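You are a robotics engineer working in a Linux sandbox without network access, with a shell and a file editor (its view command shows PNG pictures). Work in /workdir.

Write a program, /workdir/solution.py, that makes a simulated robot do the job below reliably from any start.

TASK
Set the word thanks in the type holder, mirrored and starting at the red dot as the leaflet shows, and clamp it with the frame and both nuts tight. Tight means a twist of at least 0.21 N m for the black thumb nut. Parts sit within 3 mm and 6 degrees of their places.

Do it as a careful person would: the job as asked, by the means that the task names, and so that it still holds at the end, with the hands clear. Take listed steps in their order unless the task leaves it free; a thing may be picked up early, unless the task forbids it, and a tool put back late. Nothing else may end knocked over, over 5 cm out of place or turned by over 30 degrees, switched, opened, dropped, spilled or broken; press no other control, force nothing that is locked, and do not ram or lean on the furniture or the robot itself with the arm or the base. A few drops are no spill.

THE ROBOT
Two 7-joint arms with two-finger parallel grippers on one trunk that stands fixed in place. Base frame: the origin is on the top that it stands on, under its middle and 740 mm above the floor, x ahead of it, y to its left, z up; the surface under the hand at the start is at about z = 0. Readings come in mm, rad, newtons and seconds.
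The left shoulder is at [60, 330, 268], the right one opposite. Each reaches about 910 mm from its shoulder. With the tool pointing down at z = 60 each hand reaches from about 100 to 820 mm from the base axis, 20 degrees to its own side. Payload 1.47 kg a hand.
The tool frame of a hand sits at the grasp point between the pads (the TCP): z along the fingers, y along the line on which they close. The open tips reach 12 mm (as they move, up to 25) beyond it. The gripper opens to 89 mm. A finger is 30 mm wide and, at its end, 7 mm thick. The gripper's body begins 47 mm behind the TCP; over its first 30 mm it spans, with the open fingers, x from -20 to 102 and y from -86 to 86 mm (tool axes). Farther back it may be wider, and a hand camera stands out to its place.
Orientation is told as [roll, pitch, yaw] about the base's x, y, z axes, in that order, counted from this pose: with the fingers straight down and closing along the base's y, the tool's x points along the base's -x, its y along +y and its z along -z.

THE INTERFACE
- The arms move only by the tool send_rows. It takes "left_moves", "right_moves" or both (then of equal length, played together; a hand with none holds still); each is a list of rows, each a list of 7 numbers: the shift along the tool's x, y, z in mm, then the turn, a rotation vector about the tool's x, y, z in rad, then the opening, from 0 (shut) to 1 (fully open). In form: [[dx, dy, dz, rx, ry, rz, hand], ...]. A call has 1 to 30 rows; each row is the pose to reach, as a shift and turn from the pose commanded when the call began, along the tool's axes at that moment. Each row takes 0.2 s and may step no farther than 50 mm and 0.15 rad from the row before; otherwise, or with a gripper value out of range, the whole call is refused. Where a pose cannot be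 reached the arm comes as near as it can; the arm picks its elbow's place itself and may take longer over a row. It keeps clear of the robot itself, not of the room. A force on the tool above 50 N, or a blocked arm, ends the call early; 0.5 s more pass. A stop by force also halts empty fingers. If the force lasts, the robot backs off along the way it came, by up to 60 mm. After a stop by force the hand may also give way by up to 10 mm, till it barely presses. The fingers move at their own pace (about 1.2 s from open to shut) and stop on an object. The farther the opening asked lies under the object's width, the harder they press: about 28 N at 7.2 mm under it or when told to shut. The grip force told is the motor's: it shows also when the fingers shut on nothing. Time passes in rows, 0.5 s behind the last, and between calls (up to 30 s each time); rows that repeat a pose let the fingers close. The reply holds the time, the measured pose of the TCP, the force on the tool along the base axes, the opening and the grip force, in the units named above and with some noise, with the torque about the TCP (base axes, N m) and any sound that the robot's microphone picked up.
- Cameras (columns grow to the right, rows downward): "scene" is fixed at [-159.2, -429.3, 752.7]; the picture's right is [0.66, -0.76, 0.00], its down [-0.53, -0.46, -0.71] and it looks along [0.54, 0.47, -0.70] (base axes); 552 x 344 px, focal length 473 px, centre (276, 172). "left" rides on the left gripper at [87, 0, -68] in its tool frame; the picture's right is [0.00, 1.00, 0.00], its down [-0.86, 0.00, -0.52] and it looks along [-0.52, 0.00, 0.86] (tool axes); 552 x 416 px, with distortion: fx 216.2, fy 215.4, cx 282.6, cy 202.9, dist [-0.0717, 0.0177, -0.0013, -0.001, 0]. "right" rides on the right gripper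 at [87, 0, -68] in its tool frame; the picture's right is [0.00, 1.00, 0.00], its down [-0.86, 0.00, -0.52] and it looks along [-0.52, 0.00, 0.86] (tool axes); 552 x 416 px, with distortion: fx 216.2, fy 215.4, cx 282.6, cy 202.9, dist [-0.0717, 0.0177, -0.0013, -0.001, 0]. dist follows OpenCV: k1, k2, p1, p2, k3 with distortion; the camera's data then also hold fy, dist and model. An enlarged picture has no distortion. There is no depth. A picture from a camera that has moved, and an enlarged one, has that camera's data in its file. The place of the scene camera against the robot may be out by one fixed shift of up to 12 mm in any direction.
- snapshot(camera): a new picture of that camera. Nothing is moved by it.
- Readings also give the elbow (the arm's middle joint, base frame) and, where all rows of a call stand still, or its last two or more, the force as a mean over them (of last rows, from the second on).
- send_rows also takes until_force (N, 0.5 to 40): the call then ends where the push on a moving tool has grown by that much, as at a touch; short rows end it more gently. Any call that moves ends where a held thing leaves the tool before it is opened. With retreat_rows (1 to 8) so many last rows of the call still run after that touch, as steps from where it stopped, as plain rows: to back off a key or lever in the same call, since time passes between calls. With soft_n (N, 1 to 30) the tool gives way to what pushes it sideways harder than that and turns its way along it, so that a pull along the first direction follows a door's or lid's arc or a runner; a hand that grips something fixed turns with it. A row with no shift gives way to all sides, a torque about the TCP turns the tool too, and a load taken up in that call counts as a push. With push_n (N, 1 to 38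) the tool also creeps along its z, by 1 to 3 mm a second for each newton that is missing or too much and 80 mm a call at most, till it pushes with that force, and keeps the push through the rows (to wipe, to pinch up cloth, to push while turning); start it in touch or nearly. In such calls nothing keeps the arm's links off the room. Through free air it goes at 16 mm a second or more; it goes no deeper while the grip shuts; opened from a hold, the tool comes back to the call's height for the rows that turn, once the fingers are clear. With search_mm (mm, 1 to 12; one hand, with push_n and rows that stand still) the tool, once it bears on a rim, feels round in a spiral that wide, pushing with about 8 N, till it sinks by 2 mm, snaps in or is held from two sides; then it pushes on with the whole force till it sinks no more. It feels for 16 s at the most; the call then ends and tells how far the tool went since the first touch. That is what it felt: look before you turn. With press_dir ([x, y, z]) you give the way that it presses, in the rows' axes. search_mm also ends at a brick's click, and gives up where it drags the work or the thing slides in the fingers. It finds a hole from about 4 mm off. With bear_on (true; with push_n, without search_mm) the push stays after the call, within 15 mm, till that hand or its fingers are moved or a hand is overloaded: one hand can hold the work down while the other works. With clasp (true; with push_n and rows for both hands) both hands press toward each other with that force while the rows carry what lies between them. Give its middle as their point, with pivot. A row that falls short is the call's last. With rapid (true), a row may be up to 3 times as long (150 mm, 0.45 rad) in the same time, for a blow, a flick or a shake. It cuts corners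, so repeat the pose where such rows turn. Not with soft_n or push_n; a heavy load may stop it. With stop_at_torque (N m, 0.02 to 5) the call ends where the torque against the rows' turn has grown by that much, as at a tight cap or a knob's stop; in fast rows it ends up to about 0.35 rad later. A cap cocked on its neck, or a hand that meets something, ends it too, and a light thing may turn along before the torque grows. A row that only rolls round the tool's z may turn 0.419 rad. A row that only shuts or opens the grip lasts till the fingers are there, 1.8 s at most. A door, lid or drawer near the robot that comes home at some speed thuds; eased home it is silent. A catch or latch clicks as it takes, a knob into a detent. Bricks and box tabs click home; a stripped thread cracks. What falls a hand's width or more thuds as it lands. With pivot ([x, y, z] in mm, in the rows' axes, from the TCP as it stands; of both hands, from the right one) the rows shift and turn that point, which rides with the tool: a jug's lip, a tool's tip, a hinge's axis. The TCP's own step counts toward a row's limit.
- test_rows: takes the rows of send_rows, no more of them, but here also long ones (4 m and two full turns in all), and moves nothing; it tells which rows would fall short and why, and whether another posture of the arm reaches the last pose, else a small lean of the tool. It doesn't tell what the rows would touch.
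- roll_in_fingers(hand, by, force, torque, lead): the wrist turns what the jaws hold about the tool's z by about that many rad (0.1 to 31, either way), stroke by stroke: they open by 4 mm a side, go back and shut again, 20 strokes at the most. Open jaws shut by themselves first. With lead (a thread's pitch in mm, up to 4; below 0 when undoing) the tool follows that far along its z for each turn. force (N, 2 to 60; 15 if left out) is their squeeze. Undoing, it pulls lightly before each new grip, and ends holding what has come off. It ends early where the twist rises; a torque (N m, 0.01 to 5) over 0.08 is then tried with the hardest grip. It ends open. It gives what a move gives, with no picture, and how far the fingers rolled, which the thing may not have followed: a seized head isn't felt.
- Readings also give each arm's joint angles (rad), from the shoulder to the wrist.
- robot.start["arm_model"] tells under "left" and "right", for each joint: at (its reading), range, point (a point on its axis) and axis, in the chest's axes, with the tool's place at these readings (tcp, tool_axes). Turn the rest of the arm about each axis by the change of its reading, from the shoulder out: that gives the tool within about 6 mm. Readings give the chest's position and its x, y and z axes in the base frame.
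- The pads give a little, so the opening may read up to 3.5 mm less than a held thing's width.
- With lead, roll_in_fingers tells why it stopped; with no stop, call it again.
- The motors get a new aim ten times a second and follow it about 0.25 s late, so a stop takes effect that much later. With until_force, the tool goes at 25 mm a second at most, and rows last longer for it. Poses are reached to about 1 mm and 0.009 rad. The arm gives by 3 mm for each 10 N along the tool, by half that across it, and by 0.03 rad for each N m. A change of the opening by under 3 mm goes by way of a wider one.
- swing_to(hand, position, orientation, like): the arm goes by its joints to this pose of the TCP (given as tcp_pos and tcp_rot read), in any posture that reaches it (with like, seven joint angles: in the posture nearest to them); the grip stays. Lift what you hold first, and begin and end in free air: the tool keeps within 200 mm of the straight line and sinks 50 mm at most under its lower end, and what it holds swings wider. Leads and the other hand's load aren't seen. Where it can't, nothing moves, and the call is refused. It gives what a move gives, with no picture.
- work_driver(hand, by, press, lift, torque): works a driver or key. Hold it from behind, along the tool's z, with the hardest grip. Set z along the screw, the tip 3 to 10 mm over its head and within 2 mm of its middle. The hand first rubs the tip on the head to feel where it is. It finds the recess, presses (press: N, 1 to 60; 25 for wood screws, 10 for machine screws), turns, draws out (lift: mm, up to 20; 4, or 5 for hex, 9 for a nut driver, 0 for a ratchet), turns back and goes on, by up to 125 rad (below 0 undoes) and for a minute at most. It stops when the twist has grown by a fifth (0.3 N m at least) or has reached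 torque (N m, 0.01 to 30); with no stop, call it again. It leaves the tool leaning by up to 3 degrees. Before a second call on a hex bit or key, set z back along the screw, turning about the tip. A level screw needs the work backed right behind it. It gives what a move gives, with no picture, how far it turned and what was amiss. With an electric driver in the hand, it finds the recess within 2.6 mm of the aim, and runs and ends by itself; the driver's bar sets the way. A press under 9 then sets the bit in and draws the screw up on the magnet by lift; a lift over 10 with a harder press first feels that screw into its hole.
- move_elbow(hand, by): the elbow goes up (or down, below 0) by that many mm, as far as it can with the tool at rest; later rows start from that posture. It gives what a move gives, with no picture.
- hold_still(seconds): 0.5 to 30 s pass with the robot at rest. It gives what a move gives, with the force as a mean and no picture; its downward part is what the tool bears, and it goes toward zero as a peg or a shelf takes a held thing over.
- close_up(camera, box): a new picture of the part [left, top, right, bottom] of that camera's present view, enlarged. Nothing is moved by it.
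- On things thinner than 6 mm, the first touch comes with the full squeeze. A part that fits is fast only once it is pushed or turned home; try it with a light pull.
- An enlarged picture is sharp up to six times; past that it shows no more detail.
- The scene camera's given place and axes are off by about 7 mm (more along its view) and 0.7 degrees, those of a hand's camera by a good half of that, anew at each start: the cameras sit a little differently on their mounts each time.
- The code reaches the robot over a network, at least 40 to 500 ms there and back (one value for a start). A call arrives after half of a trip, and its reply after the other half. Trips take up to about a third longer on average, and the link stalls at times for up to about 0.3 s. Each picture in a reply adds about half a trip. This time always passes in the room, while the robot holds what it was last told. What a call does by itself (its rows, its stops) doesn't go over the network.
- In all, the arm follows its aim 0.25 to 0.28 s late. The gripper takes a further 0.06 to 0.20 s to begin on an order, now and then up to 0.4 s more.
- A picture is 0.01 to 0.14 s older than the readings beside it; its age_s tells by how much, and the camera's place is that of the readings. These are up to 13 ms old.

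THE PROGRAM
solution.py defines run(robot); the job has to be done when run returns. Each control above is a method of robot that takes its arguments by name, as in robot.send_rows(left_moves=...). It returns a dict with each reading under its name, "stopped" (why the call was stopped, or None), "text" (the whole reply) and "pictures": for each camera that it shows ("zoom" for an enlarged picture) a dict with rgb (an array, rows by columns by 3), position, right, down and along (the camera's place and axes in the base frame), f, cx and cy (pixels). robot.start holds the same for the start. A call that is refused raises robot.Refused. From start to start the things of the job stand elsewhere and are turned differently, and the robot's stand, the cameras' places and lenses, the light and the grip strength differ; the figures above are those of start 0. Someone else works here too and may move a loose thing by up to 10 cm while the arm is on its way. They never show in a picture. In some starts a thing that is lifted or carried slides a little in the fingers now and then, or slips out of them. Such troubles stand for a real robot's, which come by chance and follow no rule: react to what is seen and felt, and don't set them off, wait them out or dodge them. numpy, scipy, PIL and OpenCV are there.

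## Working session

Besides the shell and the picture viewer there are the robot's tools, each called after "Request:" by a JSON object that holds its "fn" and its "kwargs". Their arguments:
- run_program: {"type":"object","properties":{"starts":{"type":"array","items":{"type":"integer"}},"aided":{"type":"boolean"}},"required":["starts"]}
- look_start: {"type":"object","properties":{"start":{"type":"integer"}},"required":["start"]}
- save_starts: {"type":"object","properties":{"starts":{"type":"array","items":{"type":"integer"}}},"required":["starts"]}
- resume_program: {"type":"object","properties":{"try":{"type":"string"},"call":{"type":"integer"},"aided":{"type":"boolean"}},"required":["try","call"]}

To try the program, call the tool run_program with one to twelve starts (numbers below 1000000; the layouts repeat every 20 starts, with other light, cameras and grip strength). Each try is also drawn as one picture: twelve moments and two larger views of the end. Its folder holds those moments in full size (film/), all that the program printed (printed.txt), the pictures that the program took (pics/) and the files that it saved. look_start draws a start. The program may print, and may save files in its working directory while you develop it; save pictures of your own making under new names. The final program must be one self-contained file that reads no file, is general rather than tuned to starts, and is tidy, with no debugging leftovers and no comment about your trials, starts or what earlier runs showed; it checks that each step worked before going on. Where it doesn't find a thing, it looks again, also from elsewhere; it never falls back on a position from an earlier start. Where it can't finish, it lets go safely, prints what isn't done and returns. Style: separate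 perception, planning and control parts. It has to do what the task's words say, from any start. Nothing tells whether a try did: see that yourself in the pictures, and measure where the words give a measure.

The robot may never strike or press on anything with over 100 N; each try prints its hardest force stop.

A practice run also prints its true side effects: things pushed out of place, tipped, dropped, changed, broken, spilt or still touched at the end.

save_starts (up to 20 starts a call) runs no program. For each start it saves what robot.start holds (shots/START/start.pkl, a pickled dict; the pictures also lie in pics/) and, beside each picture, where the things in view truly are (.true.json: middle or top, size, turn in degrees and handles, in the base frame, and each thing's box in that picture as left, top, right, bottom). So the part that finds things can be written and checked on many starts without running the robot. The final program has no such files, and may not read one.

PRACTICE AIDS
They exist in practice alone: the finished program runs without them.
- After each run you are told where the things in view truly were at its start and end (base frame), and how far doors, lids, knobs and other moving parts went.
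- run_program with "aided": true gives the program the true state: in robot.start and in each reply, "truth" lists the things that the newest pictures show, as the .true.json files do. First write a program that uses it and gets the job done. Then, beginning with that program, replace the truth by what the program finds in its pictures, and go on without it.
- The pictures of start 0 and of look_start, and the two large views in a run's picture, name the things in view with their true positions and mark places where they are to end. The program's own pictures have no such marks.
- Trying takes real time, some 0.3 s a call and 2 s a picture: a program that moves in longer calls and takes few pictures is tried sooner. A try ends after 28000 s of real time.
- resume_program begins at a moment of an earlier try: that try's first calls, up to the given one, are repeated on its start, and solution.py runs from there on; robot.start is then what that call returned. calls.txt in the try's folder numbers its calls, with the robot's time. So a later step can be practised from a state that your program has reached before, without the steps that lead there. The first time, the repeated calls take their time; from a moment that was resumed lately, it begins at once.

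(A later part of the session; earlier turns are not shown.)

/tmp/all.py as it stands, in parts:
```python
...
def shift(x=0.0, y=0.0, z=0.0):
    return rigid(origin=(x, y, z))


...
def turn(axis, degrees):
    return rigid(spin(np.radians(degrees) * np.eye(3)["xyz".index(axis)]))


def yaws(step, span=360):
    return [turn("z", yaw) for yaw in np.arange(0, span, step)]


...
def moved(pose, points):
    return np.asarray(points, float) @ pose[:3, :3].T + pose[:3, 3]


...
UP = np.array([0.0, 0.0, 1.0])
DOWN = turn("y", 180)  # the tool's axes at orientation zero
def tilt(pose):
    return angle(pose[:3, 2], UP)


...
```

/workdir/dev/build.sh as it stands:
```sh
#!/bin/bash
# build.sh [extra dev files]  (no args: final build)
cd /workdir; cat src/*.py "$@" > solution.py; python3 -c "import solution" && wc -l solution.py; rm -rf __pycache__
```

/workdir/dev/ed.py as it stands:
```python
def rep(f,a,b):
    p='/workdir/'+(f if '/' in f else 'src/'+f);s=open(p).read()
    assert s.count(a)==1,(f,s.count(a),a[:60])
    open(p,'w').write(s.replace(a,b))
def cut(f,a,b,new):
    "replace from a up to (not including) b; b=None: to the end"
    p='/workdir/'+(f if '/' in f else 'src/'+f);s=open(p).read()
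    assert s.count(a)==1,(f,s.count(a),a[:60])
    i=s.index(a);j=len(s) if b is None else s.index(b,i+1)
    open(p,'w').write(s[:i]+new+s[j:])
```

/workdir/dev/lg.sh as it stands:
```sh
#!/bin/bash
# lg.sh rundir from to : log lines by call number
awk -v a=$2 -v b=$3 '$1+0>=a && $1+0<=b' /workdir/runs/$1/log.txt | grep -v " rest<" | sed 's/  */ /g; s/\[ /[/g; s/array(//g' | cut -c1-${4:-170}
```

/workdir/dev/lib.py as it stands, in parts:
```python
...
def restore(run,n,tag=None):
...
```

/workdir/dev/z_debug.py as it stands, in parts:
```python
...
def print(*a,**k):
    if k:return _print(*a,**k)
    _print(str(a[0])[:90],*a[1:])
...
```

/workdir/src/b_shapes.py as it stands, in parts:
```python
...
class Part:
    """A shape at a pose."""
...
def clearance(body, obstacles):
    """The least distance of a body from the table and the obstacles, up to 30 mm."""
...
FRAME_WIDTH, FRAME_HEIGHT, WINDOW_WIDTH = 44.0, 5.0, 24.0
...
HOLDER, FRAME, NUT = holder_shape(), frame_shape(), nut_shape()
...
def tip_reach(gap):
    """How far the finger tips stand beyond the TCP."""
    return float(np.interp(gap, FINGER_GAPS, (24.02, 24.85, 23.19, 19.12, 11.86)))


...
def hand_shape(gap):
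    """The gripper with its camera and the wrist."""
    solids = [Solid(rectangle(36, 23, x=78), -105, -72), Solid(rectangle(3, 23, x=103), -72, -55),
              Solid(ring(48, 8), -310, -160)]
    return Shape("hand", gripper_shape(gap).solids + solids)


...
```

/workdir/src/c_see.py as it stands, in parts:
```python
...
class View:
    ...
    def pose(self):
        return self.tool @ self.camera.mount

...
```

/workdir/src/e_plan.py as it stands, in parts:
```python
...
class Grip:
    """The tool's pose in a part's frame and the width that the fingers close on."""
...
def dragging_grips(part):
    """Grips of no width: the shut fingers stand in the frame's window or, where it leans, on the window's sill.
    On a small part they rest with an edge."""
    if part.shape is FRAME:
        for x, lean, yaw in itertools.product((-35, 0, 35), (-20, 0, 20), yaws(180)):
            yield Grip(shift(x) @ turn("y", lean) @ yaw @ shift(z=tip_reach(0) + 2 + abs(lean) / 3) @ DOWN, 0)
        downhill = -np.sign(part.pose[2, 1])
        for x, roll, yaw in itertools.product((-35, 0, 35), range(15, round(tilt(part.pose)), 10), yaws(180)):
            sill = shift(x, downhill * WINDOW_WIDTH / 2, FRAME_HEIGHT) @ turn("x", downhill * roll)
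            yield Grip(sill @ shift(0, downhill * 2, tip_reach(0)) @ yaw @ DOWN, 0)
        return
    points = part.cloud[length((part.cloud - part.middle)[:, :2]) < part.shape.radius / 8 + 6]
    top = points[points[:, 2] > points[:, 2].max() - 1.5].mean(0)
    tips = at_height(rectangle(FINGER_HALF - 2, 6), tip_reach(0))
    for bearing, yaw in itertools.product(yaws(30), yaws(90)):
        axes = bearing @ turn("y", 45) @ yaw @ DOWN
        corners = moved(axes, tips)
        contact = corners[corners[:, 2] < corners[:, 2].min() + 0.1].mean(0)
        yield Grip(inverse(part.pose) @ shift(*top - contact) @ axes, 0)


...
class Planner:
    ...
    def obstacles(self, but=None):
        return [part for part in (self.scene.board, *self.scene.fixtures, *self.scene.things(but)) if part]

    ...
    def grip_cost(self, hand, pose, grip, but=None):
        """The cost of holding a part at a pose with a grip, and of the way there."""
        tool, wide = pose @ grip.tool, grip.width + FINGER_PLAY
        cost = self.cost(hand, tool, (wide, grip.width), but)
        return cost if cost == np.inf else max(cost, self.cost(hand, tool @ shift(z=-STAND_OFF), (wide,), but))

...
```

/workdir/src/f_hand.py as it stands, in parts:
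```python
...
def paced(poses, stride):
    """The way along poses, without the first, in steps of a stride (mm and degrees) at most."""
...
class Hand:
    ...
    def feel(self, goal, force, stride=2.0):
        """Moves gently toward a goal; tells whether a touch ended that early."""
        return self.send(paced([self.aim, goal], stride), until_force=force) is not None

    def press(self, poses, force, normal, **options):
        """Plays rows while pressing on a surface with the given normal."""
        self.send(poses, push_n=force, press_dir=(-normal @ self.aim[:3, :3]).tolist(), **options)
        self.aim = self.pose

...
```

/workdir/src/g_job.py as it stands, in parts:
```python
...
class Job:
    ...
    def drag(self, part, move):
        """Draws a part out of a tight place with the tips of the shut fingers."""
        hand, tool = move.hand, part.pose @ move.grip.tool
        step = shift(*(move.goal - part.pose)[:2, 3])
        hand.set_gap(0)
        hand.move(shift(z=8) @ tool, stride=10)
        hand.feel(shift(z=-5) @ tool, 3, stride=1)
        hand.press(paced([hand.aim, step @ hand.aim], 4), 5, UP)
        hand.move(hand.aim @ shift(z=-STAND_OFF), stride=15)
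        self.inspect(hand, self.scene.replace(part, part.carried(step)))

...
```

```bash
cd /workdir; ls runs | tail -8; ls runs/041*; dev/lg.sh $(ls runs | grep ^041) 0 400 220 | head -120; cat dev/t_fr3.py; cat dev/z_resume.py; cat dev/z_stop.py
```

```text
039_start114
039_start115
039_start117
039_start118
039_start119
040_start115
041_start80
042_start84
calls.txt
film
film.png
log.txt
pics
printed.txt
seen.pkl
solution.py
states.pkl
views.pkl
resumed /workdir/runs/036_start80/states.pkl 263 the frame has slipped out of the fingers 0.9403124237432883
264 TRUTH black thumb nut [408. -269. 15.] yaw -13.0 tilt 0
264 387 move<travel l [344.7 2. 109.2] F [-0.5 -0.1 0.6] Tz -0.01 gap 32.1 0.1 
265 390 travel<survey l [299.4 170.2 299.9] F [0.7 -0.3 -0.9] Tz -0.02 gap 32.1 0.2 [0. 2.5 0.7] 
266 391 set_gap<survey l [299.8 170.3 300. ] F [-0.5 -0.3 -0.6] Tz -0.05 gap 89.1 0.0 
267 396 travel<survey r [300.2 -170. 300.3] F [1.2 -0.7 0.1] Tz 0.0 gap 33.3 0.1 [0. 2.5 0.7] 
268 398 set_gap<survey r [300.1 -169.8 299.7] F [0. -0.6 0. ] Tz 0.0 gap 88.8 0.1 
273 SEE measure holder 0.70 [-0.1 -1.6 0.1 -0.1 0.1 -0. ] tilt 0.1 cpu 0.2 ('err', [-1.8, 0.7, 1. ]))
274 SEE measure holder 0.67 [0.2 0.1 0.2 -0. 0.1 0.2] tilt 0.1 cpu 0.2 ('err', [-0. , 0.4, 1. ]))
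275 SEE look_in_seat frame 0.16 [-2.9 -1.4 24. 0. -0. 0.6] tilt 0.0 cpu 0.3
276 SEE look_in_seat frame 0.19 [3.3 0.8 24. -0. -0. -0.2] tilt 0.0 cpu 0.3
277 SEE inspect frame 0.73 [346.5 1.6 23. 36.2 37.2 86. ] tilt 46.8 cpu 3.6 ('err', [-1.7, 0.7, -1.3]))
278 SEE find_small_things nut 0.88 [408.3 -269. 8. -0. -0. 31.8] tilt 0.0 cpu 0.1 ('err', [0.3, 0. , 0. ]))
279 SEE find_small_things nut 0.82 [398.8 -147.7 7.9 0. -0. 1.3] tilt 0.0 cpu 0.1 ('err', [0.8, 0.3, -0.1]))
279 PLAN frame [348.3 1.7 24.7] right cost 4.52 w 0 weak 0.00 tooltilt 22 ([385.7, 9.4, 23. ]), 47) cpu 10.7
280 422 travel<park l [216.8 518.1 219.8] F [0.7 -0.2 0.1] Tz 0.03 gap 89.1 0.0 [-0. 2.7 0.5] 
281 424 set_gap<approach r [300.1 -169.8 299.6] F [0.4 0. -0.6] Tz -0.01 gap 9.8 0.1 
282 427 follow<travel r [343.9 -104.1 253.4] F [-0.1 -0.6 0.3] Tz -0.01 gap 9.8 0.0 
283 429 follow<travel r [388.2 -43.3 144.3] F [-0.7 -0.7 0.5] Tz 0.04 gap 9.8 0.1 
284 430 follow<travel r [395.9 -32.1 104.5] F [-1. -0.6 0. ] Tz 0.02 gap 9.8 0.2 
286 SEE inspect frame 0.86 [348.2 2. 23.6 34.9 36. 86.5] tilt 45.2 cpu 0.4 ('err', [-0.1, 1. , -0.6]))
287 433 set_gap<drag r [395.7 -32.2 104.6] F [0.1 -0.2 0. ] Tz -0.01 gap 0.0 22.0 
288 435 move<drag r [371.5 -32.3 48.7] F [0.1 0.2 0. ] Tz 0.01 gap 0.0 22.6 
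289 438 feel<drag r [372.1 -32.6 40.4] F [0.2 -0.6 -0.3] Tz -0.02 gap 0.0 22.8 stopped in row 11 (right hand): touch
290 440 press<drag r [408.2 -25.2 32.2] F [-3.1 -2.3 4.5] Tz 0.03 gap 0.0 22.4 
291 442 move<drag r [433.7 -24.9 97.1] F [0.4 -0.7 -0.2] Tz 0.01 gap 0.0 22.6 
293 SEE inspect frame 0.32 [387.4 -1.8 48.8 -40.5 -57.3 64.3] tilt 66.0 cpu 3.0
294 451 follow<travel r [413.5 -44. 165.2] F [-0.3 0.6 0.5] Tz 0.0 gap 0.0 22.9 
295 453 follow<travel r [384.8 -71.3 219.9] F [0.6 -0.5 -0.9] Tz -0.02 gap 0.0 22.7 
296 455 follow<travel r [351.2 -102.9 260.1] F [-0.2 0.7 0.3] Tz -0.03 gap 0.0 22.0 
297 458 follow<travel r [316.3 -136. 287.1] F [-0.7 0.9 0. ] Tz 0.0 gap 0.0 22.3 
298 460 follow<travel r [290.3 -160. 298.6] F [-0.5 -0.2 0.5] Tz -0.01 gap 0.0 22.8 
299 462 set_gap<survey r [290.4 -160. 298.4] F [-0.6 0.9 0.2] Tz -0.02 gap 88.8 0.1 
300 465 travel<survey l [277.3 430.7 199.4] F [0.6 0.6 0.2] Tz -0.01 gap 89.1 0.1 [-0. 2.8 0. ] 
301 467 travel<survey l [290. 159.5 299.4] F [-0.6 -0.6 1. ] Tz 0.01 gap 89.1 0.0 [0. 2.4 -0.9] 
306 SEE measure holder 0.70 [-1.5 1.9 -0. 0. 0. -0.1] tilt 0.0 cpu 0.2 ('err', [0.1, 2.3, 1. ]))
307 SEE measure holder 0.69 [0.9 2. -0. 0. 0. 0.6] tilt 0.0 cpu 0.1 ('err', [0.2, -0.1, 1. ]))
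308 SEE look_in_seat frame 0.13 [0.8 1. 24. 0. 0. 0.2] tilt 0.0 cpu 0.2
309 SEE look_in_seat frame 0.26 [1.8 1. 24.1 0. -0. 0.4] tilt 0.0 cpu 0.2
310 SEE inspect frame 0.03 [325.8 6.6 34.9 -8.5 3. 90.9] tilt 8.1 cpu 2.4
311 SEE inspect frame 0.17 [327.8 4.6 20.3 -3.1 1.6 91.9] tilt 3.2 cpu 2.5
312 SEE inspect frame 0.12 [323.1 3.9 53.8 -4. 7.3 92. ] tilt 7.4 cpu 2.5
313 SEE inspect frame 0.17 [323.3 4.8 23.4 -11. -2.4 91.7] tilt 10.1 cpu 2.5
314 SEE inspect frame 0.07 [362.7 9. -9. 51. 55.5 77.2] tilt 68.8 cpu 2.4
315 SEE inspect frame 0.35 [335.1 56. 44.4 53. 58.3 81.3] tilt 71.0 cpu 2.3
316 SEE inspect frame 0.20 [355.9 -37.1 42.5 58.1 55.2 86.5] tilt 71.3 cpu 2.3
317 SEE inspect frame 0.08 [352. -27.9 33.1 43.3 61.4 60.8] tilt 71.0 cpu 2.3
318 SEE inspect frame -0.15 [315.6 5. 33.9 -3.1 -2.6 -88.5] tilt 3.6 cpu 2.1
319 SEE inspect frame 0.13 [314.8 3.5 21.3 17.5 -17.5 -86.9] tilt 22.4 cpu 2.1
320 SEE inspect frame 0.77 [348.5 3.1 22.9 -36.3 35.9 -83.2] tilt 46.4 cpu 2.2 ('err', [0.3, 2.1, -1.4]))
321 SEE find_small_things nut 0.87 [409.3 -269.3 8.1 -0. -0. 31.8] tilt 0.0 cpu 0.1 ('err', [1.3, -0.3, 0.1]))
322 SEE find_small_things nut 0.88 [399.7 -147.9 8. -0. -0. 1.7] tilt 0.0 cpu 0.1 ('err', [1.7, 0.1, -0. ]))
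322 PLAN frame [350.3 3.1 24.6] left cost 4.61 w 0 weak 0.00 tooltilt 21 ([387.8, 10.9, 22.9]), 46) cpu 7.8
323 512 travel<park r [217.1 -517.3 219.7] F [-0.3 0. -0.9] Tz 0.03 gap 88.8 0.0 [0. 2.7 -1.6] 
324 514 set_gap<approach l [289.7 159.7 299.7] F [0.2 0.6 1.2] Tz 0.0 gap 9.9 0.1 
325 517 follow<travel l [357.5 68.1 230.2] F [-0.3 -0.7 0.4] Tz -0.02 gap 9.9 0.0 
326 519 follow<travel l [396.7 4.2 103.9] F [-0.3 0.1 -0.2] Tz 0.02 gap 9.9 0.0 
328 SEE inspect frame 0.91 [349.4 -0.1 26.5 -35.3 34.6 -83.5] tilt 44.9 cpu 0.3 ('err', [1.1, -1.1, 2.2]))
329 521 set_gap<drag l [396.7 4.3 104.2] F [0.5 0.6 0. ] Tz 0.01 gap 0.0 22.5 
330 523 move<drag l [370.9 0.6 51.2] F [-0.6 1. 0. ] Tz 0.0 gap 0.0 22.6 
331 526 feel<drag l [371.7 0.8 40.4] F [0.3 0.4 0.8] Tz 0.01 gap 0.0 22.7 stopped in row 13 (left hand): touch
332 529 press<drag l [408.5 10.8 32. ] F [-3.9 -0.8 5.5] Tz 0.02 gap 0.0 22.5 
333 531 move<drag l [434.5 11.9 95.8] F [-0.2 0.2 0. ] Tz -0.01 gap 0.0 22.9 
335 SEE inspect frame 0.02 [372.5 29.1 36.9 -50.3 48.5 -78.3] tilt 63.8 cpu 2.2
336 537 follow<travel l [379.2 72. 222.1] F [0.1 0.1 -0.1] Tz 0.0 gap 0.0 22.9 
337 540 follow<travel l [292. 150.7 291.1] F [1.1 -0.8 0. ] Tz 0.02 gap 0.0 23.1 
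338 541 follow<travel l [269.5 170. 298.3] F [0.5 0.1 0.2] Tz -0.02 gap 0.0 22.6 
339 543 set_gap<survey l [270. 170.1 298.2] F [-0.3 -0.2 0.2] Tz -0.03 gap 88.8 0.1 
340 546 travel<survey r [269.4 -169.5 300.1] F [0.2 -0.5 -1. ] Tz -0.02 gap 88.8 0.1 [-0. 2.4 -2.4] 
345 SEE measure holder 0.79 [3. 1.6 0.1 -0. -0. 0.1] tilt 0.0 cpu 0.1 ('err', [1.7, -0.6, 1. ]))
346 SEE measure holder 0.79 [0.9 -0. 0.2 -0. 0.1 0.3] tilt 0.1 cpu 0.1 ('err', [0.1, 1.4, 1.1]))
347 SEE look_in_seat frame 0.05 [-2.7 -1.8 24. -0. -0. -0.7] tilt 0.0 cpu 0.2
348 SEE look_in_seat frame 0.12 [2.9 -3. 24. -0. 0. -0.2] tilt 0.0 cpu 0.2
349 SEE inspect frame 0.63 [345.5 4.8 13.6 47.7 57. 72.3] tilt 68.6 cpu 2.4 ('err', [-2.2, 3.9, -11.5]))
350 SEE find_small_things nut 0.87 [409. -268.1 8.1 -0. 0. 1.7] tilt 0.0 cpu 0.1 ('err', [1. , 0.9, 0.1]))
351 SEE find_small_things nut 0.88 [399.8 -146.8 8. 0. -0. 1.1] tilt 0.0 cpu 0.1 ('err', [1.8, 1.2, -0. ]))
351 SETBACK no hand can reach the frame where it is
352 565 travel<survey l [290. 200.2 299.7] F [0.2 0.2 0.1] Tz 0.03 gap 88.8 0.0 [0. 2.4 1.9] 
353 573 travel<survey r [289.7 -199.9 299.9] F [-0.2 -0.9 -0.2] Tz 0.0 gap 88.8 0.1 [-0. 2.4 1.9] 
358 SEE measure holder 0.73 [3.7 -1.5 -0. -0.1 -0.1 -0.2] tilt 0.1 cpu 0.1 ('err', [-1.2, -2.3, 1.1]))
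359 SEE measure holder 0.81 [0.9 -0.6 -0.1 0. 0. 0. ] tilt 0.0 cpu 0.1 ('err', [-0.5, 0.5, 1. ]))
360 SEE look_in_seat frame 0.16 [-6.8 -1.5 24. 0. 0.1 0. ] tilt 0.1 cpu 0.2
361 SEE look_in_seat frame 0.15 [6.2 1.1 24. 0. 0. -0.1] tilt 0.0 cpu 0.2
362 SEE inspect frame 0.77 [347.4 -1.3 24.2 35.6 37.3 85.8] tilt 46.5 cpu 2.5 ('err', [-0.8, -2.3, -0.1]))
363 SEE find_small_things nut 0.88 [407.8 -268.4 7.9 -0. -0. 32. ] tilt 0.0 cpu 0.1 ('err', [-0.2, 0.6, -0.1]))
364 SEE find_small_things nut 0.84 [398.2 -147.4 7.8 -0. 0. 0.7] tilt 0.0 cpu 0.1 ('err', [0.2, 0.6, -0.2]))
364 PLAN frame [349.2 -1.3 25.9] left cost 4.49 w 0 weak 0.00 tooltilt 22 ([386.6, 6.5, 24.2]), 47) cpu 8.4
365 595 travel<park r [217.4 -518. 219.9] F [-0.7 0.7 0.5] Tz 0.02 gap 88.8 0.0 [0. 2.7 -1.6] 
366 597 set_gap<approach l [290. 200.1 299.6] F [-0.7 0.8 0.4] Tz 0.01 gap 9.5 0.0 
367 600 follow<travel l [350.2 99.3 225.1] F [0. 0.5 0.3] Tz -0.02 gap 9.5 0.1 
368 602 follow<travel l [394.9 35.5 105.2] F [-0.4 -0.1 -0.8] Tz -0.01 gap 9.5 0.1 
370 SEE inspect frame 0.79 [347.3 0.4 23.5 34.3 36. 86.3] tilt 44.8 cpu 0.3 ('err', [-1. , -0.5, -0.7]))
371 605 set_gap<drag l [394.8 35.5 105.5] F [-0.1 0.5 0.7] Tz -0.01 gap 0.0 20.6 
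372 607 move<drag l [368.3 36.2 48. ] F [0.4 0.8 0.2] Tz -0.02 gap 0.0 21.0 
373 609 feel<drag l [368. 36.4 41.3] F [0.3 0.4 0.8] Tz 0.01 gap 0.0 20.9 stopped in row 10 (left hand): touch
374 612 press<drag l [406.2 41.9 32.3] F [-5.2 -1.5 7. ] Tz 0.07 gap 0.0 20.3 
375 613 move<drag l [431.3 44.3 96.6] F [0.3 -1.1 -0.6] Tz 0.0 gap 0.0 20.8 
377 SEE inspect frame 0.08 [367.2 1.2 26.7 45.7 52.1 82.9] tilt 62.5 cpu 2.4
378 620 follow<travel l [375.8 87.8 228. ] F [0.5 0.5 0. ] Tz -0.02 gap 0.0 20.7 
379 622 follow<travel l [305.4 161.9 292.9] F [-0.4 -0.2 0.5] Tz -0.01 gap 0.0 21.0 
380 624 follow<travel l [297.9 170.5 296. ] F [-0.5 0.5 -0.5] Tz 0.02 gap 0.0 20.9 
381 626 set_gap<survey l [298. 170.8 296.9] F [-0.1 0.4 0.2] Tz -0.01 gap 88.7 0.0 
382 630 travel<survey r [299.8 -169.7 300.8] F [-0.4 0.9 -0.3] Tz 0.0 gap 88.8 0.1 [0. 2.5 0.7] 
387 SEE measure holder 0.70 [-0.2 -1.2 -0. -0. -0.1 -0.2] tilt 0.1 cpu 0.1 ('err', [-1.7, 0.7, 1. ]))
388 SEE measure holder 0.67 [0.7 0.2 -0. -0. -0. -0. ] tilt 0.1 cpu 0.1 ('err', [-0.2, -0.2, 1. ]))
389 SEE look_in_seat frame 0.15 [-3. -3.3 24. -0. 0. 0.5] tilt 0.0 cpu 0.2
390 SEE look_in_seat frame 0.16 [6.3 0.6 24. -0. -0. 0.1] tilt 0.0 cpu 0.2
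391 SEE inspect frame 0.74 [346.5 1.4 22.6 36. 37. 86. ] tilt 46.5 cpu 2.3 ('err', [-1.7, 0.5, -1.6]))
392 SEE find_small_things nut 0.87 [407.9 -269.4 8.2 -0. -0. 1.9] tilt 0.0 cpu 0.1 ('err', [-0.1, -0.4, 0.2]))
393 SEE find_small_things nut 0.85 [398.4 -148.1 8. 0. -0. 1.3] tilt 0.0 cpu 0.1 ('err', [0.4, -0.1, -0. ]))
393 PLAN frame [348.3 1.5 24.4] right cost 4.68 w 0 weak 0.00 tooltilt 21 ([385.7, 9.3, 22.6]), 46) cpu 7.7
394 649 travel<park l [217.6 518.1 219.5] F [-0.8 0.1 0.7] Tz 0.0 gap 88.7 0.1 [-0. 2.7 0.5] 
395 651 set_gap<approach r [299.9 -170. 300.4] F [0.5 0.3 0.6] Tz 0.0 gap 10.1 0.1 
396 653 follow<travel r [333.7 -120.4 267.6] F [-0.3 0.4 0.1] Tz -0.01 gap 10.1 0.0 
397 656 follow<travel r [372. -67.3 198.5] F [0. 0.3 0.1] Tz -0.02 gap 10.1 0.1 
398 658 follow<travel r [395.2 -32.1 104. ] F [0.3 -0.4 -0.7] Tz -0.04 gap 10.1 0.1 
400 SEE inspect frame 0.86 [349.6 2.2 25. 38.6 39.8 85.5] tilt 50.0 cpu 0.3 ('err', [1.5, 1.2, 0.6]))
Traceback (most recent call last):
 File "solution.py", line 2249, in run
 try:_run(_R(robot))
from lib import *
import time
if sys.argv[1]=='see':
  for r,n0,ns in (('036_start84',305,(319,320,335,336,351,352,356)),('036_start80',263,(277,278,297,298))):
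    V=lazyviews(r);j,S=restore(r,n0);sc=j.scene;sc.loose=[]
    for n in ns:
        for a in (-25,25):
            q,p=recognise(V[n],frame_guesses(FRAME_SEAT.carried(sc.holder.pose@shift(y=a))),sc);print(r,n,a,'%.2f'%q,p.middle,'%.0f'%tilt(p.pose))
else:
  for r,n0,pose in (('036_start84',305,shift(400,-17,41)@turn('z',-86)@turn('x',-66)@shift(z=-2.5)),('036_start80',263,shift(350,1,26)@turn('z',-88)@turn('x',-46)@shift(z=-2.5))):
    j,S=restore(r,n0);sc=j.scene;p=Part(FRAME,pose);sc.loose=[x for x in sc.loose if x.shape is not FRAME]+[p];P=j.planner
    print(r,moved(inverse(sc.holder.pose),p.middle),clearance(p,[sc.holder,sc.board]),clearance(p,sc.fixtures))
    print([(m.hand.side,round(m.cost,2),round(tilt(p.pose@m.grip.tool@DOWN))) for m in P.picks(p,list(dragging_grips(p)),4)])
    t=time.time()
    try:m=P.next_move(p,FRAME_SEAT);print(m.hand.side,m.cost,m.grip.width,m.grip.tool[:3,3],tilt(p.pose@m.grip.tool@DOWN),(m.goal-p.pose)[:3,3],time.time()-t)
    except Setback as e:print(e)


# ---- resume from a dumped state (development) ----
import glob as _gl
def _jinit(s,r):
    _J[0]=s;now=r.start;best=None
    for f in _gl.glob('/workdir/runs/%s/states.pkl'%open('/workdir/dev/resume.txt').read().strip()):
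        D=_pk.load(open(f,'rb'))
        for S in D['states']:
            d=sum(length(np.array(h['reading'][sd+'_tcp_pos'])-now[sd+'_tcp_pos']) for h,sd in zip(S['hands'],('left','right')))
            if best is None or d<best[0]:best=(d,D,S,f)
    d,D,S,f=best;_log('resumed',f,S['n'],S['tag'],d);r.start=D['start'];_ji(s,r);_N[0]=S['n']
    SH={x.name:x for x in[*TYPES.values(),NUT,FRAME,HOLDER,BOARD]};P=lambda p:p and Part(SH[p[0]],p[1])
    sc=s.scene;sc.board=P(S['board']);sc.holder=P(S['holder']);sc.loose=[P(p) for p in S['loose']]
    for k,p in S['seated']:sc.fill(SEATS[k],P(p).carried(sc.holder.pose))
    s.tight=[q for q in NUT_SEATS if q in sc.seated and sc.seated[q].pose[2,3]<30]
    V=_pk.load(open(f.replace('states','views'),'rb'))
    for h,e,v in zip(s.hands,S['hands'],V[4:6]):
        h.aim,h.load,h.opening,h.reading=e['aim'],P(e['load']),e['opening'],dict(now,text='');h.camera.mount=v['mount'];h.camera.offset=v['offset']
Job.__init__=_jinit
_LIMIT=600;MOST_SETBACKS=2


_fill=Job.fill
def _fill2(s,seat):
    if seat.shape is NUT:raise KeyboardInterrupt('frame seated')
    return _fill(s,seat)
Job.fill=_fill2;MOST_SETBACKS=4
```

```bash
cd /workdir; cp -r src bak/src_042; python3 - <<'E'
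exec(open('/workdir/dev/ed.py').read())
rep('e_plan.py','''        for x, roll, yaw in itertools.product((-35, 0, 35), range(15, round(tilt(part.pose)), 10), yaws(180)):
            sill = shift(x, downhill * WINDOW_WIDTH / 2, FRAME_HEIGHT) @ turn("x", downhill * roll)
            yield Grip(sill @ shift(0, downhill * 2, tip_reach(0)) @ yaw @ DOWN, 0)
''','''        for x, yaw in itertools.product((-35, 0, 35), yaws(180)):
            sill = shift(x, downhill * WINDOW_WIDTH / 2, FRAME_HEIGHT) @ turn("x", downhill * tilt(part.pose))
            yield Grip(sill @ shift(z=tip_reach(0)) @ yaw @ DOWN, 0, 0.3)
''')
E
cd dev; python3 t_fr3.py plan; cat resume.txt; cd ..; dev/build.sh dev/z_debug.py dev/z_resume.py dev/z_stop.py
```

```text
036_start84 [  3.03 -21.36  33.13] -0.014782791742998569 7.501408901620437
[]
right 1.8816660071351488 5.0 [ 77.82 -39.32   2.5 ] 28.06466815959637 [ -29.46 -255.4   -17.84] 4.4376139640808105
036_start80 [ 4.39 28.07 18.11] -0.7136149858554095 8.437878466402184
[]
no hand can reach the frame where it is
036_start8[04]
2280 solution.py
```

```bash
cd /workdir/dev; cat > t_fr4.py <<'E'
from lib import *
j,S=restore('036_start80',263);sc=j.scene;p=Part(FRAME,shift(348.3,1,24.5)@turn('z',-88)@turn('x',-46)@shift(z=-2.5));sc.loose=[x for x in sc.loose if x.shape is not FRAME]+[p];P=j.planner
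print(sc.holder.pose[:3,3],sc.board.pose[:3,3], moved(sc.board.pose,[(48,60,18),(48,-60,18)]))
for g in list(dragging_grips(p))[18:]:
  for h in j.hands:
    tool=p.pose@g.tool
    print(h.side,tool[:3,3],round(tilt(tool@DOWN)),[[round(clearance(Part(hand_shape(gap),tool),[o]),1) for o in P.obstacles(p)] for gap in (0,10)],P.grip_cost(h,p.pose,g,p))
E
python3 t_fr4.py
```

```text
[321.83   4.6    7.86] [359.41   6.03   0.  ] [[406.16  67.02  17.96]
 [408.65 -52.95  18.04]]
left [357.21  36.33  41.62] 0 [[np.float64(9.6), np.float64(17.6), np.float64(17.6), np.float64(-1.4), np.float64(17.6), np.float64(17.6)], [np.float64(9.2), np.float64(17.2), np.float64(17.2), np.float64(-3.2), np.float64(17.2), np.float64(17.2)]] inf
right [357.21  36.33  41.62] 0 [[np.float64(9.6), np.float64(17.6), np.float64(17.6), np.float64(-1.4), np.float64(17.6), np.float64(17.6)], [np.float64(9.2), np.float64(17.2), np.float64(17.2), np.float64(-3.2), np.float64(17.2), np.float64(17.2)]] inf
left [357.21  36.33  41.62] 0 [[np.float64(9.6), np.float64(17.6), np.float64(17.6), np.float64(-1.4), np.float64(17.6), np.float64(17.6)], [np.float64(9.2), np.float64(17.2), np.float64(17.2), np.float64(-3.2), np.float64(17.2), np.float64(17.2)]] inf
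right [357.21  36.33  41.62] 0 [[np.float64(9.6), np.float64(17.6), np.float64(17.6), np.float64(-1.4), np.float64(17.6), np.float64(17.6)], [np.float64(9.2), np.float64(17.2), np.float64(17.2), np.float64(-3.2), np.float64(17.2), np.float64(17.2)]] inf
left [358.43   1.35  41.62] 0 [[np.float64(9.6), np.float64(17.6), np.float64(17.6), np.float64(-1.1), np.float64(17.6), np.float64(17.6)], [np.float64(9.2), np.float64(17.2), np.float64(17.2), np.float64(-3.1), np.float64(17.2), np.float64(17.2)]] inf
right [358.43   1.35  41.62] 0 [[np.float64(9.6), np.float64(17.6), np.float64(17.6), np.float64(-1.1), np.float64(17.6), np.float64(17.6)], [np.float64(9.2), np.float64(17.2), np.float64(17.2), np.float64(-3.1), np.float64(17.2), np.float64(17.2)]] inf
left [358.43   1.35  41.62] 0 [[np.float64(9.6), np.float64(17.6), np.float64(17.6), np.float64(-1.1), np.float64(17.6), np.float64(17.6)], [np.float64(9.2), np.float64(17.2), np.float64(17.2), np.float64(-3.1), np.float64(17.2), np.float64(17.2)]] inf
right [358.43   1.35  41.62] 0 [[np.float64(9.6), np.float64(17.6), np.float64(17.6), np.float64(-1.1), np.float64(17.6), np.float64(17.6)], [np.float64(9.2), np.float64(17.2), np.float64(17.2), np.float64(-3.1), np.float64(17.2), np.float64(17.2)]] inf
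left [359.65 -33.62  41.62] 0 [[np.float64(9.6), np.float64(17.6), np.float64(17.6), np.float64(-0.9), np.float64(17.6), np.float64(17.6)], [np.float64(9.2), np.float64(17.2), np.float64(17.2), np.float64(-2.7), np.float64(17.2), np.float64(17.2)]] inf
right [359.65 -33.62  41.62] 0 [[np.float64(9.6), np.float64(17.6), np.float64(17.6), np.float64(-0.9), np.float64(17.6), np.float64(17.6)], [np.float64(9.2), np.float64(17.2), np.float64(17.2), np.float64(-2.7), np.float64(17.2), np.float64(17.2)]] inf
left [359.65 -33.62  41.62] 0 [[np.float64(9.6), np.float64(17.6), np.float64(17.6), np.float64(-0.9), np.float64(17.6), np.float64(17.6)], [np.float64(9.2), np.float64(17.2), np.float64(17.2), np.float64(-2.7), np.float64(17.2), np.float64(17.2)]] inf
right [359.65 -33.62  41.62] 0 [[np.float64(9.6), np.float64(17.6), np.float64(17.6), np.float64(-0.9), np.float64(17.6), np.float64(17.6)], [np.float64(9.2), np.float64(17.2), np.float64(17.2), np.float64(-2.7), np.float64(17.2), np.float64(17.2)]] inf
```

```bash
cd /workdir; python3 - <<'E'
exec(open('/workdir/dev/ed.py').read())
rep('e_plan.py','''@ turn("x", downhill * tilt(part.pose))
            yield Grip(sill @ shift(z=tip_reach(0)) @ yaw @ DOWN, 0, 0.3)
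''','''@ turn("x", downhill * tilt(part.pose))
            yield Grip(sill @ shift(0, downhill * 3, tip_reach(0) + 6) @ yaw @ DOWN, 0, 0.3)
''')
E
cd dev; python3 t_fr3.py plan; python3 t_fr4.py | sed 's/np.float64//g'; cd ..; dev/build.sh dev/z_debug.py dev/z_resume.py dev/z_stop.py
```

```text
036_start84 [  3.03 -21.36  33.13] -0.014782791742998569 7.501408901620437
[('right', np.float64(1.02), 0), ('right', np.float64(1.12), 0), ('left', np.float64(1.2), 0), ('right', np.float64(1.26), 0), ('left', np.float64(1.28), 0), ('left', np.float64(1.35), 0), ('right', np.float64(1.37), 0), ('left', np.float64(1.4), 0)]
right 1.8816660071351488 5.0 [ 77.82 -39.32   2.5 ] 28.06466815959637 [ -29.46 -255.4   -17.84] 4.209168434143066
036_start80 [ 4.39 28.07 18.11] -0.7136149858554095 8.437878466402184
[('left', np.float64(0.59), 0), ('left', np.float64(0.64), 0), ('right', np.float64(0.66), 0), ('right', np.float64(0.69), 0), ('left', np.float64(0.69), 0), ('left', np.float64(0.7), 0), ('right', np.float64(0.73), 0), ('right', np.float64(0.74), 0)]
left 4.09021380115464 0 [-35.    -7.51  28.01] 1.2074182697257333e-06 [39.23  7.8   0.  ] 7.537888288497925
[321.83   4.6    7.86] [359.41   6.03   0.  ] [[406.16  67.02  17.96]
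 [408.65 -52.95  18.04]]
left [360.2   36.44  47.62] 0 [[(15.6), (23.6), (23.6), (3.7), (23.6), (23.6)], [(15.2), (23.2), (23.2), (1.4), (23.2), (23.2)]] 0.615990436959828
right [360.2   36.44  47.62] 0 [[(15.6), (23.6), (23.6), (3.7), (23.6), (23.6)], [(15.2), (23.2), (23.2), (1.4), (23.2), (23.2)]] 0.6465873978631708
left [360.2   36.44  47.62] 0 [[(15.6), (23.6), (23.6), (3.7), (23.6), (23.6)], [(15.2), (23.2), (23.2), (1.4), (23.2), (23.2)]] 0.5018538043411135
right [360.2   36.44  47.62] 0 [[(15.6), (23.6), (23.6), (3.7), (23.6), (23.6)], [(15.2), (23.2), (23.2), (1.4), (23.2), (23.2)]] 0.7610594451131744
left [361.43   1.46  47.62] 0 [[(15.6), (23.6), (23.6), (3.7), (23.6), (23.6)], [(15.2), (23.2), (23.2), (1.3), (23.2), (23.2)]] 0.7038769425326664
right [361.43   1.46  47.62] 0 [[(15.6), (23.6), (23.6), (3.7), (23.6), (23.6)], [(15.2), (23.2), (23.2), (1.3), (23.2), (23.2)]] 0.6112823719724197
left [361.43   1.46  47.62] 0 [[(15.6), (23.6), (23.6), (3.7), (23.6), (23.6)], [(15.2), (23.2), (23.2), (1.3), (23.2), (23.2)]] 0.5553679124600128
right [361.43   1.46  47.62] 0 [[(15.6), (23.6), (23.6), (3.7), (23.6), (23.6)], [(15.2), (23.2), (23.2), (1.3), (23.2), (23.2)]] 0.6986135148731057
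left [362.65 -33.52  47.62] 0 [[(15.6), (23.6), (23.6), (3.7), (23.6), (23.6)], [(15.2), (23.2), (23.2), (1.3), (23.2), (23.2)]] 0.7927461650064244
right [362.65 -33.52  47.62] 0 [[(15.6), (23.6), (23.6), (3.7), (23.6), (23.6)], [(15.2), (23.2), (23.2), (1.3), (23.2), (23.2)]] 0.5669121297949435
left [362.65 -33.52  47.62] 0 [[(15.6), (23.6), (23.6), (3.7), (23.6), (23.6)], [(15.2), (23.2), (23.2), (1.3), (23.2), (23.2)]] 0.6026752446877519
right [362.65 -33.52  47.62] 0 [[(15.6), (23.6), (23.6), (3.7), (23.6), (23.6)], [(15.2), (23.2), (23.2), (1.3), (23.2), (23.2)]] 0.6414251755296351
2280 solution.py
```

```bash
cd /workdir; python3 - <<'E'
exec(open('/workdir/dev/ed.py').read())
rep('g_job.py','hand.feel(shift(z=-5) @ tool, 3, stride=1)','hand.feel(shift(z=-9) @ tool, 3, stride=1)')
E
dev/build.sh dev/z_debug.py dev/z_resume.py dev/z_stop.py
```

```text
2280 solution.py
```

Request:
{"fn": "resume_program", "kwargs": {"try": "036_start80", "call": 263, "aided": true}}

```text
start 80: the program ran to its end; ended at 918 s after 271 calls; force stops 0; side effects: none; picture: runs/043_start80/film.png
truly, at the start (base frame, mm): type holder middle [322.0, 4.0, 30.0], turned -88.0 degrees; letter t type middle [357.0, 155.0, 25.0], turned 7.0 degrees; letter h type middle [266.0, -173.0, 25.0], turned 129.0 degrees; letter a type middle [288.0, 214.0, 25.0], turned 137.0 degrees; letter n type middle [331.0, -203.0, 25.0], turned 18.0 degrees; letter k type middle [422.0, 245.0, 25.0], turned -11.0 degrees; letter s type middle [221.0, 236.0, 25.0], turned -110.0 degrees; blue clamp frame middle [447.0, 8.0, 21.0], turned -88.0 degrees; black thumb nut middle [398.0, -148.0, 15.0], turned 16.0 degrees; black thumb nut middle [408.0, -269.0, 15.0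], turned -13.0 degrees; leaflet middle [639.0, -3.0, 133.0], turned -90.0 degrees; type project board middle [362.0, 5.0, 9.0], turned -88.0 degrees
truly, at the end (base frame, mm): type holder middle [322.0, 4.0, 30.0], turned -88.0 degrees; letter t type middle [323.0, -49.0, 37.0], turned -88.0 degrees; letter h type middle [323.0, -28.0, 37.0], turned 92.0 degrees; letter a type middle [322.0, -5.0, 37.0], turned -88.0 degrees; letter n type middle [322.0, 17.0, 37.0], turned 92.0 degrees; letter k type middle [321.0, 37.0, 37.0], turned -88.0 degrees; letter s type middle [320.0, 56.0, 37.0], turned -88.0 degrees; blue clamp frame middle [351.0, 2.0, 24.0], turned -88.0 degrees; black thumb nut middle [398.0, -148.0, 15.0], turned 16.0 degrees; black thumb nut middle [408.0, -269.0, 15.0], turned -13.0 degrees; type project board middle [362.0, 5.0, 9.0], turned -88.0 degrees; leaflet middle [639.0, -3.0, 133.0], turned -90.0 degrees
Setback: no hand can reach the frame where it is.
CRASH KeyboardInterrupt('dev time limit')
```

```bash
cd /workdir; dev/lg.sh 043_start80 0 600 200 | grep -E "PLAN|drag|SETBACK|TRUTH" | head -70
```

```text
264 TRUTH black thumb nut [408. -269. 15.] yaw -13.0 tilt 0
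279 PLAN frame [348.4 1.4 22.3] right cost 4.67 w 0 weak 0.30 tooltilt 1 ([385.7, 9.2, 20.6]), 49) cpu 7.4
285 422 set_gap<drag r [361.8 -32. 115.1] F [0.3 0. 0.2] Tz -0.01 gap 0.0 23.0 
286 424 move<drag r [363.2 -33. 57.4] F [-0.1 0.7 -0.9] Tz -0.03 gap 0.0 22.9 
287 428 feel<drag r [363.4 -33.2 42.9] F [-0.8 0.7 1.5] Tz 0.02 gap 0.0 23.2 stopped in row 18 (right hand): touch
288 431 press<drag r [399.9 -25. 32.5] F [-4.2 -0.2 3.6] Tz -0.06 gap 0.0 22.8 
289 433 move<drag r [397.3 -26.1 101.4] F [-0.1 -0.2 0. ] Tz -0.01 gap 0.0 22.6 
317 PLAN frame [350.5 3.7 22.8] left cost 4.30 w 0 weak 0.30 tooltilt 0 ([387.9, 11.5, 21. ]), 46) cpu 7.0
323 494 set_gap<drag l [362.7 38.4 115.8] F [0.3 -0.3 -0.3] Tz -0.04 gap 0.0 22.8 
324 496 move<drag l [362.3 38.7 56.5] F [0.5 -0.5 0.6] Tz 0.0 gap 0.0 22.7 
325 500 feel<drag l [362.6 38.1 43.1] F [1.5 -0.4 0.2] Tz 0.01 gap 0.0 22.5 stopped in row 17 (left hand): touch
326 502 press<drag l [401.9 46.8 32.2] F [-3.4 -0.8 3. ] Tz -0.05 gap 0.0 22.5 
327 504 move<drag l [402.8 47.1 101.1] F [0. -0.3 -0.1] Tz 0.01 gap 0.0 23.0 
344 SETBACK no hand can reach the frame where it is
359 PLAN frame [348.9 -0.7 25.5] right cost 4.17 w 0 weak 0.30 tooltilt 0 ([386.4, 7. , 23.8]), 46) cpu 7.7
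365 574 set_gap<drag r [363.5 -34.6 118.9] F [0.1 0.3 0.4] Tz 0.01 gap 0.0 21.2 
366 576 move<drag r [363.8 -33.3 55.7] F [-0.4 0.4 0.2] Tz 0.02 gap 0.0 21.1 
367 580 feel<drag r [363.7 -32.7 42.5] F [-1. -0.7 0.9] Tz 0.0 gap 0.0 20.9 stopped in row 16 (right hand): touch
368 583 press<drag r [401.2 -27.5 32.6] F [-3.3 0.3 4. ] Tz -0.03 gap 0.0 20.8 
369 584 move<drag r [400.5 -28.4 100.9] F [0.1 -0.2 0.8] Tz -0.04 gap 0.0 21.1 
386 PLAN frame [348.6 2.1 23.8] left cost 4.26 w 0 weak 0.30 tooltilt 0 ([386.1, 9.9, 22. ]), 45) cpu 7.5
392 625 set_gap<drag l [362.5 -32.6 117. ] F [0.5 1.2 0.3] Tz 0.02 gap 0.2 22.3 
393 627 move<drag l [365.2 -33.5 57. ] F [0.1 0.1 0.4] Tz -0.01 gap 0.2 22.5 
394 631 feel<drag l [364.4 -33.8 42.9] F [-0.3 -0.8 0.1] Tz 0.02 gap 0.2 22.9 stopped in row 17 (left hand): touch
395 634 press<drag l [400.8 -25.5 32.4] F [-3.1 -0.7 3.1] Tz -0.05 gap 0.2 23.0 
396 635 move<drag l [400. -24.9 101.2] F [-0.1 0.1 -1.2] Tz 0.01 gap 0.2 22.3 
423 PLAN frame [351.2 3.7 22.7] left cost 4.33 w 0 weak 0.30 tooltilt 0 ([388.6, 11.5, 20.9]), 44) cpu 8.3
429 697 set_gap<drag l [364.3 3.8 115.6] F [0.4 -0.4 0.4] Tz 0.0 gap 0.0 21.5 
430 699 move<drag l [362.8 3.2 55.4] F [-1.1 0.1 0.2] Tz -0.01 gap 0.0 21.4 
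431 703 feel<drag l [363.1 3.1 42.8] F [-0.6 -0.5 -0.4] Tz 0.01 gap 0.0 21.3 stopped in row 16 (left hand): touch
432 706 press<drag l [402.2 10.6 32.6] F [-4.9 0. 5.4] Tz -0.04 gap 0.0 21.2 
433 708 move<drag l [402.9 11. 100.7] F [-0.1 0.7 -0.7] Tz 0.0 gap 0.0 21.1 
459 PLAN frame [350.3 2.3 26.6] right cost 4.15 w 0 weak 0.30 tooltilt 0 ([387.8, 10.1, 24.8]), 44) cpu 8.0
465 772 set_gap<drag r [363.7 2.7 119.8] F [-0.2 0.2 -0.4] Tz 0.01 gap 0.0 22.8 
466 774 move<drag r [363.7 1.9 57. ] F [-0.9 -0.5 -0.4] Tz 0.02 gap 0.0 22.6 
467 778 feel<drag r [363.4 1.8 42.6] F [-0.1 -0.5 0.1] Tz 0.0 gap 0.0 22.2 stopped in row 15 (right hand): touch
468 780 press<drag r [402.8 10.3 32.3] F [-1.2 -0.9 3.3] Tz 0.05 gap 0.0 22.7 
469 782 move<drag r [401.4 10.1 101.1] F [0.3 1.2 -0.1] Tz -0.02 gap 0.0 23.1 
487 PLAN frame [350.3 2.4 24.5] left cost 4.13 w 0 weak 0.30 tooltilt 0 ([387.8, -5.4, 22.7]), 42) cpu 8.9
493 831 set_gap<drag l [362.1 37.9 118.2] F [0.2 -0.2 -0.2] Tz 0.01 gap 0.1 22.9 
494 833 move<drag l [362.9 37.2 55.5] F [0. 0. -0.6] Tz 0.0 gap 0.1 23.1 
495 838 feel<drag l [363. 36.8 42.5] F [1.1 0. 0.1] Tz -0.01 gap 0.1 23.0 stopped in row 17 (left hand): touch
496 840 press<drag l [401.6 29.8 32.4] F [-3.1 1.4 3.2] Tz 0.06 gap 0.1 21.8 
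497 842 move<drag l [402. 30.7 101.4] F [0. -0.2 0.4] Tz -0.01 gap 0.1 23.1 
514 PLAN frame [348.9 2. 22.4] right cost 4.38 w 0 weak 0.30 tooltilt 0 ([386.5, 9.8, 20.5]), 43) cpu 9.3
520 886 set_gap<drag r [362.2 3.2 115.9] F [0.8 0.1 -0.3] Tz -0.03 gap 0.2 20.4 
521 888 move<drag r [363.1 1.8 56.3] F [-0.1 1.4 -0.4] Tz 0.04 gap 0.2 20.7 
522 892 feel<drag r [363.8 1.9 42.3] F [0.8 0.2 -0.1] Tz -0.01 gap 0.2 20.5 stopped in row 17 (right hand): touch
523 895 press<drag r [401.1 10.4 32.4] F [-2.5 -0.5 3.4] Tz -0.02 gap 0.2 20.8 
524 896 move<drag r [400.3 10.1 101.9] F [0.4 -1.5 0.3] Tz 0.01 gap 0.2 20.1 
```

```bash
cd /workdir; python3 - <<'E'
exec(open('/workdir/dev/ed.py').read())
rep('g_job.py','hand.press(paced([hand.aim, step @ hand.aim], 4), 5, UP)','hand.press([hand.aim] * 5 + paced([hand.aim, step @ hand.aim], 4), 5, UP)')
E
sed -i 's/_LIMIT=600/_LIMIT=300/' dev/z_resume.py; dev/build.sh dev/z_debug.py dev/z_resume.py dev/z_stop.py
```

```text
2280 solution.py
```

Request:
{"fn": "resume_program", "kwargs": {"try": "036_start80", "call": 263, "aided": true}}

```text
start 80: the program ran to its end; ended at 665 s after 142 calls; force stops 0; side effects: none; picture: runs/044_start80/film.png
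truly, at the start (base frame, mm): type holder middle [322.0, 4.0, 30.0], turned -88.0 degrees; letter t type middle [357.0, 155.0, 25.0], turned 7.0 degrees; letter h type middle [266.0, -173.0, 25.0], turned 129.0 degrees; letter a type middle [288.0, 214.0, 25.0], turned 137.0 degrees; letter n type middle [331.0, -203.0, 25.0], turned 18.0 degrees; letter k type middle [422.0, 245.0, 25.0], turned -11.0 degrees; letter s type middle [221.0, 236.0, 25.0], turned -110.0 degrees; blue clamp frame middle [447.0, 8.0, 21.0], turned -88.0 degrees; black thumb nut middle [398.0, -148.0, 15.0], turned 16.0 degrees; black thumb nut middle [408.0, -269.0, 15.0], turned -13.0 degrees; leaflet middle [639.0, -3.0, 133.0], turned -90.0 degrees; type project board middle [362.0, 5.0, 9.0], turned -88.0 degrees
truly, at the end (base frame, mm): type holder middle [322.0, 4.0, 30.0], turned -88.0 degrees; letter t type middle [323.0, -49.0, 37.0], turned -88.0 degrees; letter h type middle [323.0, -28.0, 37.0], turned 92.0 degrees; letter a type middle [322.0, -5.0, 37.0], turned -88.0 degrees; letter n type middle [322.0, 17.0, 37.0], turned 92.0 degrees; letter k type middle [321.0, 37.0, 37.0], turned -88.0 degrees; letter s type middle [320.0, 56.0, 37.0], turned -88.0 degrees; blue clamp frame middle [350.0, 1.0, 25.0], turned -88.0 degrees; black thumb nut middle [398.0, -148.0, 15.0], turned 16.0 degrees; black thumb nut middle [408.0, -269.0, 15.0], turned -13.0 degrees; type project board middle [362.0, 5.0, 9.0], turned -88.0 degrees; leaflet middle [639.0, -3.0, 133.0], turned -90.0 degrees
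CRASH KeyboardInterrupt('dev time limit')
```

```bash
cd /workdir; dev/lg.sh 044_start80 0 600 200 | grep -E "PLAN|drag|SETBACK|TRUTH" | head -30; grep -n "push_n" runs/044_start80/calls.txt | cut -c1-600 | tail -3; ls runs/044_start80/pics | tail -70 | head -40
```

```text
264 TRUTH black thumb nut [408. -269. 15.] yaw -13.0 tilt 0
279 PLAN frame [347.9 1.3 23.7] right cost 4.23 w 0 weak 0.30 tooltilt 0 ([385.3, 9.1, 22. ]), 47) cpu 9.1
285 426 set_gap<drag r [361.8 -33.2 116.7] F [1.3 -0.8 0.6] Tz 0.0 gap 0.0 23.0 
286 428 move<drag r [363.9 -32.7 56.5] F [-0.2 0.3 0.6] Tz 0.0 gap 0.0 22.4 
287 432 feel<drag r [365.6 -32.6 43. ] F [0.1 0. 1.4] Tz 0.01 gap 0.0 22.6 stopped in row 18 (right hand): touch
288 436 press<drag r [401.6 -25.9 32.3] F [-0.2 0.2 0.1] Tz -0.01 gap 0.0 22.6 
289 438 move<drag r [401.8 -26. 102.8] F [-0.1 -0.1 -0.2] Tz -0.02 gap 0.0 22.7 
317 PLAN frame [350.5 3.3 23.1] left cost 4.24 w 0 weak 0.30 tooltilt 0 ([388. , 11.1, 21.3]), 46) cpu 9.2
323 509 set_gap<drag l [362.8 38.7 116.3] F [-0.3 0.1 0.1] Tz -0.01 gap 0.0 22.8 
324 511 move<drag l [362.2 37.4 57.6] F [-0.4 0.6 -0.6] Tz 0.01 gap 0.0 22.8 
325 515 feel<drag l [362. 37.4 42.7] F [1.2 0.6 -0.3] Tz -0.04 gap 0.0 22.7 stopped in row 18 (left hand): touch
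326 519 press<drag l [402.2 46.7 32.3] F [-3.7 -0.2 3.8] Tz 0.04 gap 0.0 22.4 
327 520 move<drag l [402.6 46.5 100.7] F [0. 0. 0.2] Tz -0.02 gap 0.0 22.6 
346 PLAN frame [345.1 -4.4 28.8] left cost 1.90 w 5.0 weak 0.65 tooltilt 22 ([345.3, 204.2, 22.1]), 40) cpu 4.2
378 PLAN frame [348.9 -1.1 25. ] right cost 4.22 w 0 weak 0.30 tooltilt 1 ([386.3, 6.7, 23.3]), 46) cpu 8.5
384 631 set_gap<drag r [363.1 -35.3 118.7] F [-0.1 0.4 -0.6] Tz -0.01 gap 0.1 22.4 
385 633 move<drag r [363.7 -33.7 55.9] F [-0.5 -0.1 0.1] Tz 0.03 gap 0.1 22.2 
386 637 feel<drag r [364.3 -33.2 42.9] F [-0.1 -0.3 1.1] Tz 0.02 gap 0.1 22.1 stopped in row 17 (right hand): touch
387 640 press<drag r [402.7 -28.5 32.4] F [-2.3 -1.1 3.9] Tz -0.05 gap 0.1 22.5 
388 642 move<drag r [400.5 -28.6 100.8] F [0.7 0.1 -0.8] Tz 0.03 gap 0.1 21.8 
405 PLAN frame [348. 1.7 23.8] left cost 4.28 w 0 weak 0.30 tooltilt 0 ([385.5, 9.4, 22. ]), 45) cpu 8.4
375_zoom.json
375_zoom.png
382_zoom.json
382_zoom.png
384_zoom.json
384_zoom.png
385_zoom.json
385_zoom.png
386_zoom.json
386_zoom.png
387_zoom.json
387_zoom.png
388_zoom.json
388_zoom.png
389_zoom.json
389_zoom.png
390_zoom.json
390_zoom.png
391_zoom.json
391_zoom.png
392_zoom.json
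392_zoom.png
393_zoom.json
393_zoom.png
404_zoom.json
404_zoom.png
416_zoom.json
416_zoom.png
418_zoom.json
418_zoom.png
419_zoom.json
419_zoom.png
420_zoom.json
420_zoom.png
421_zoom.json
421_zoom.png
422_zoom.json
422_zoom.png
423_zoom.json
423_zoom.png
```

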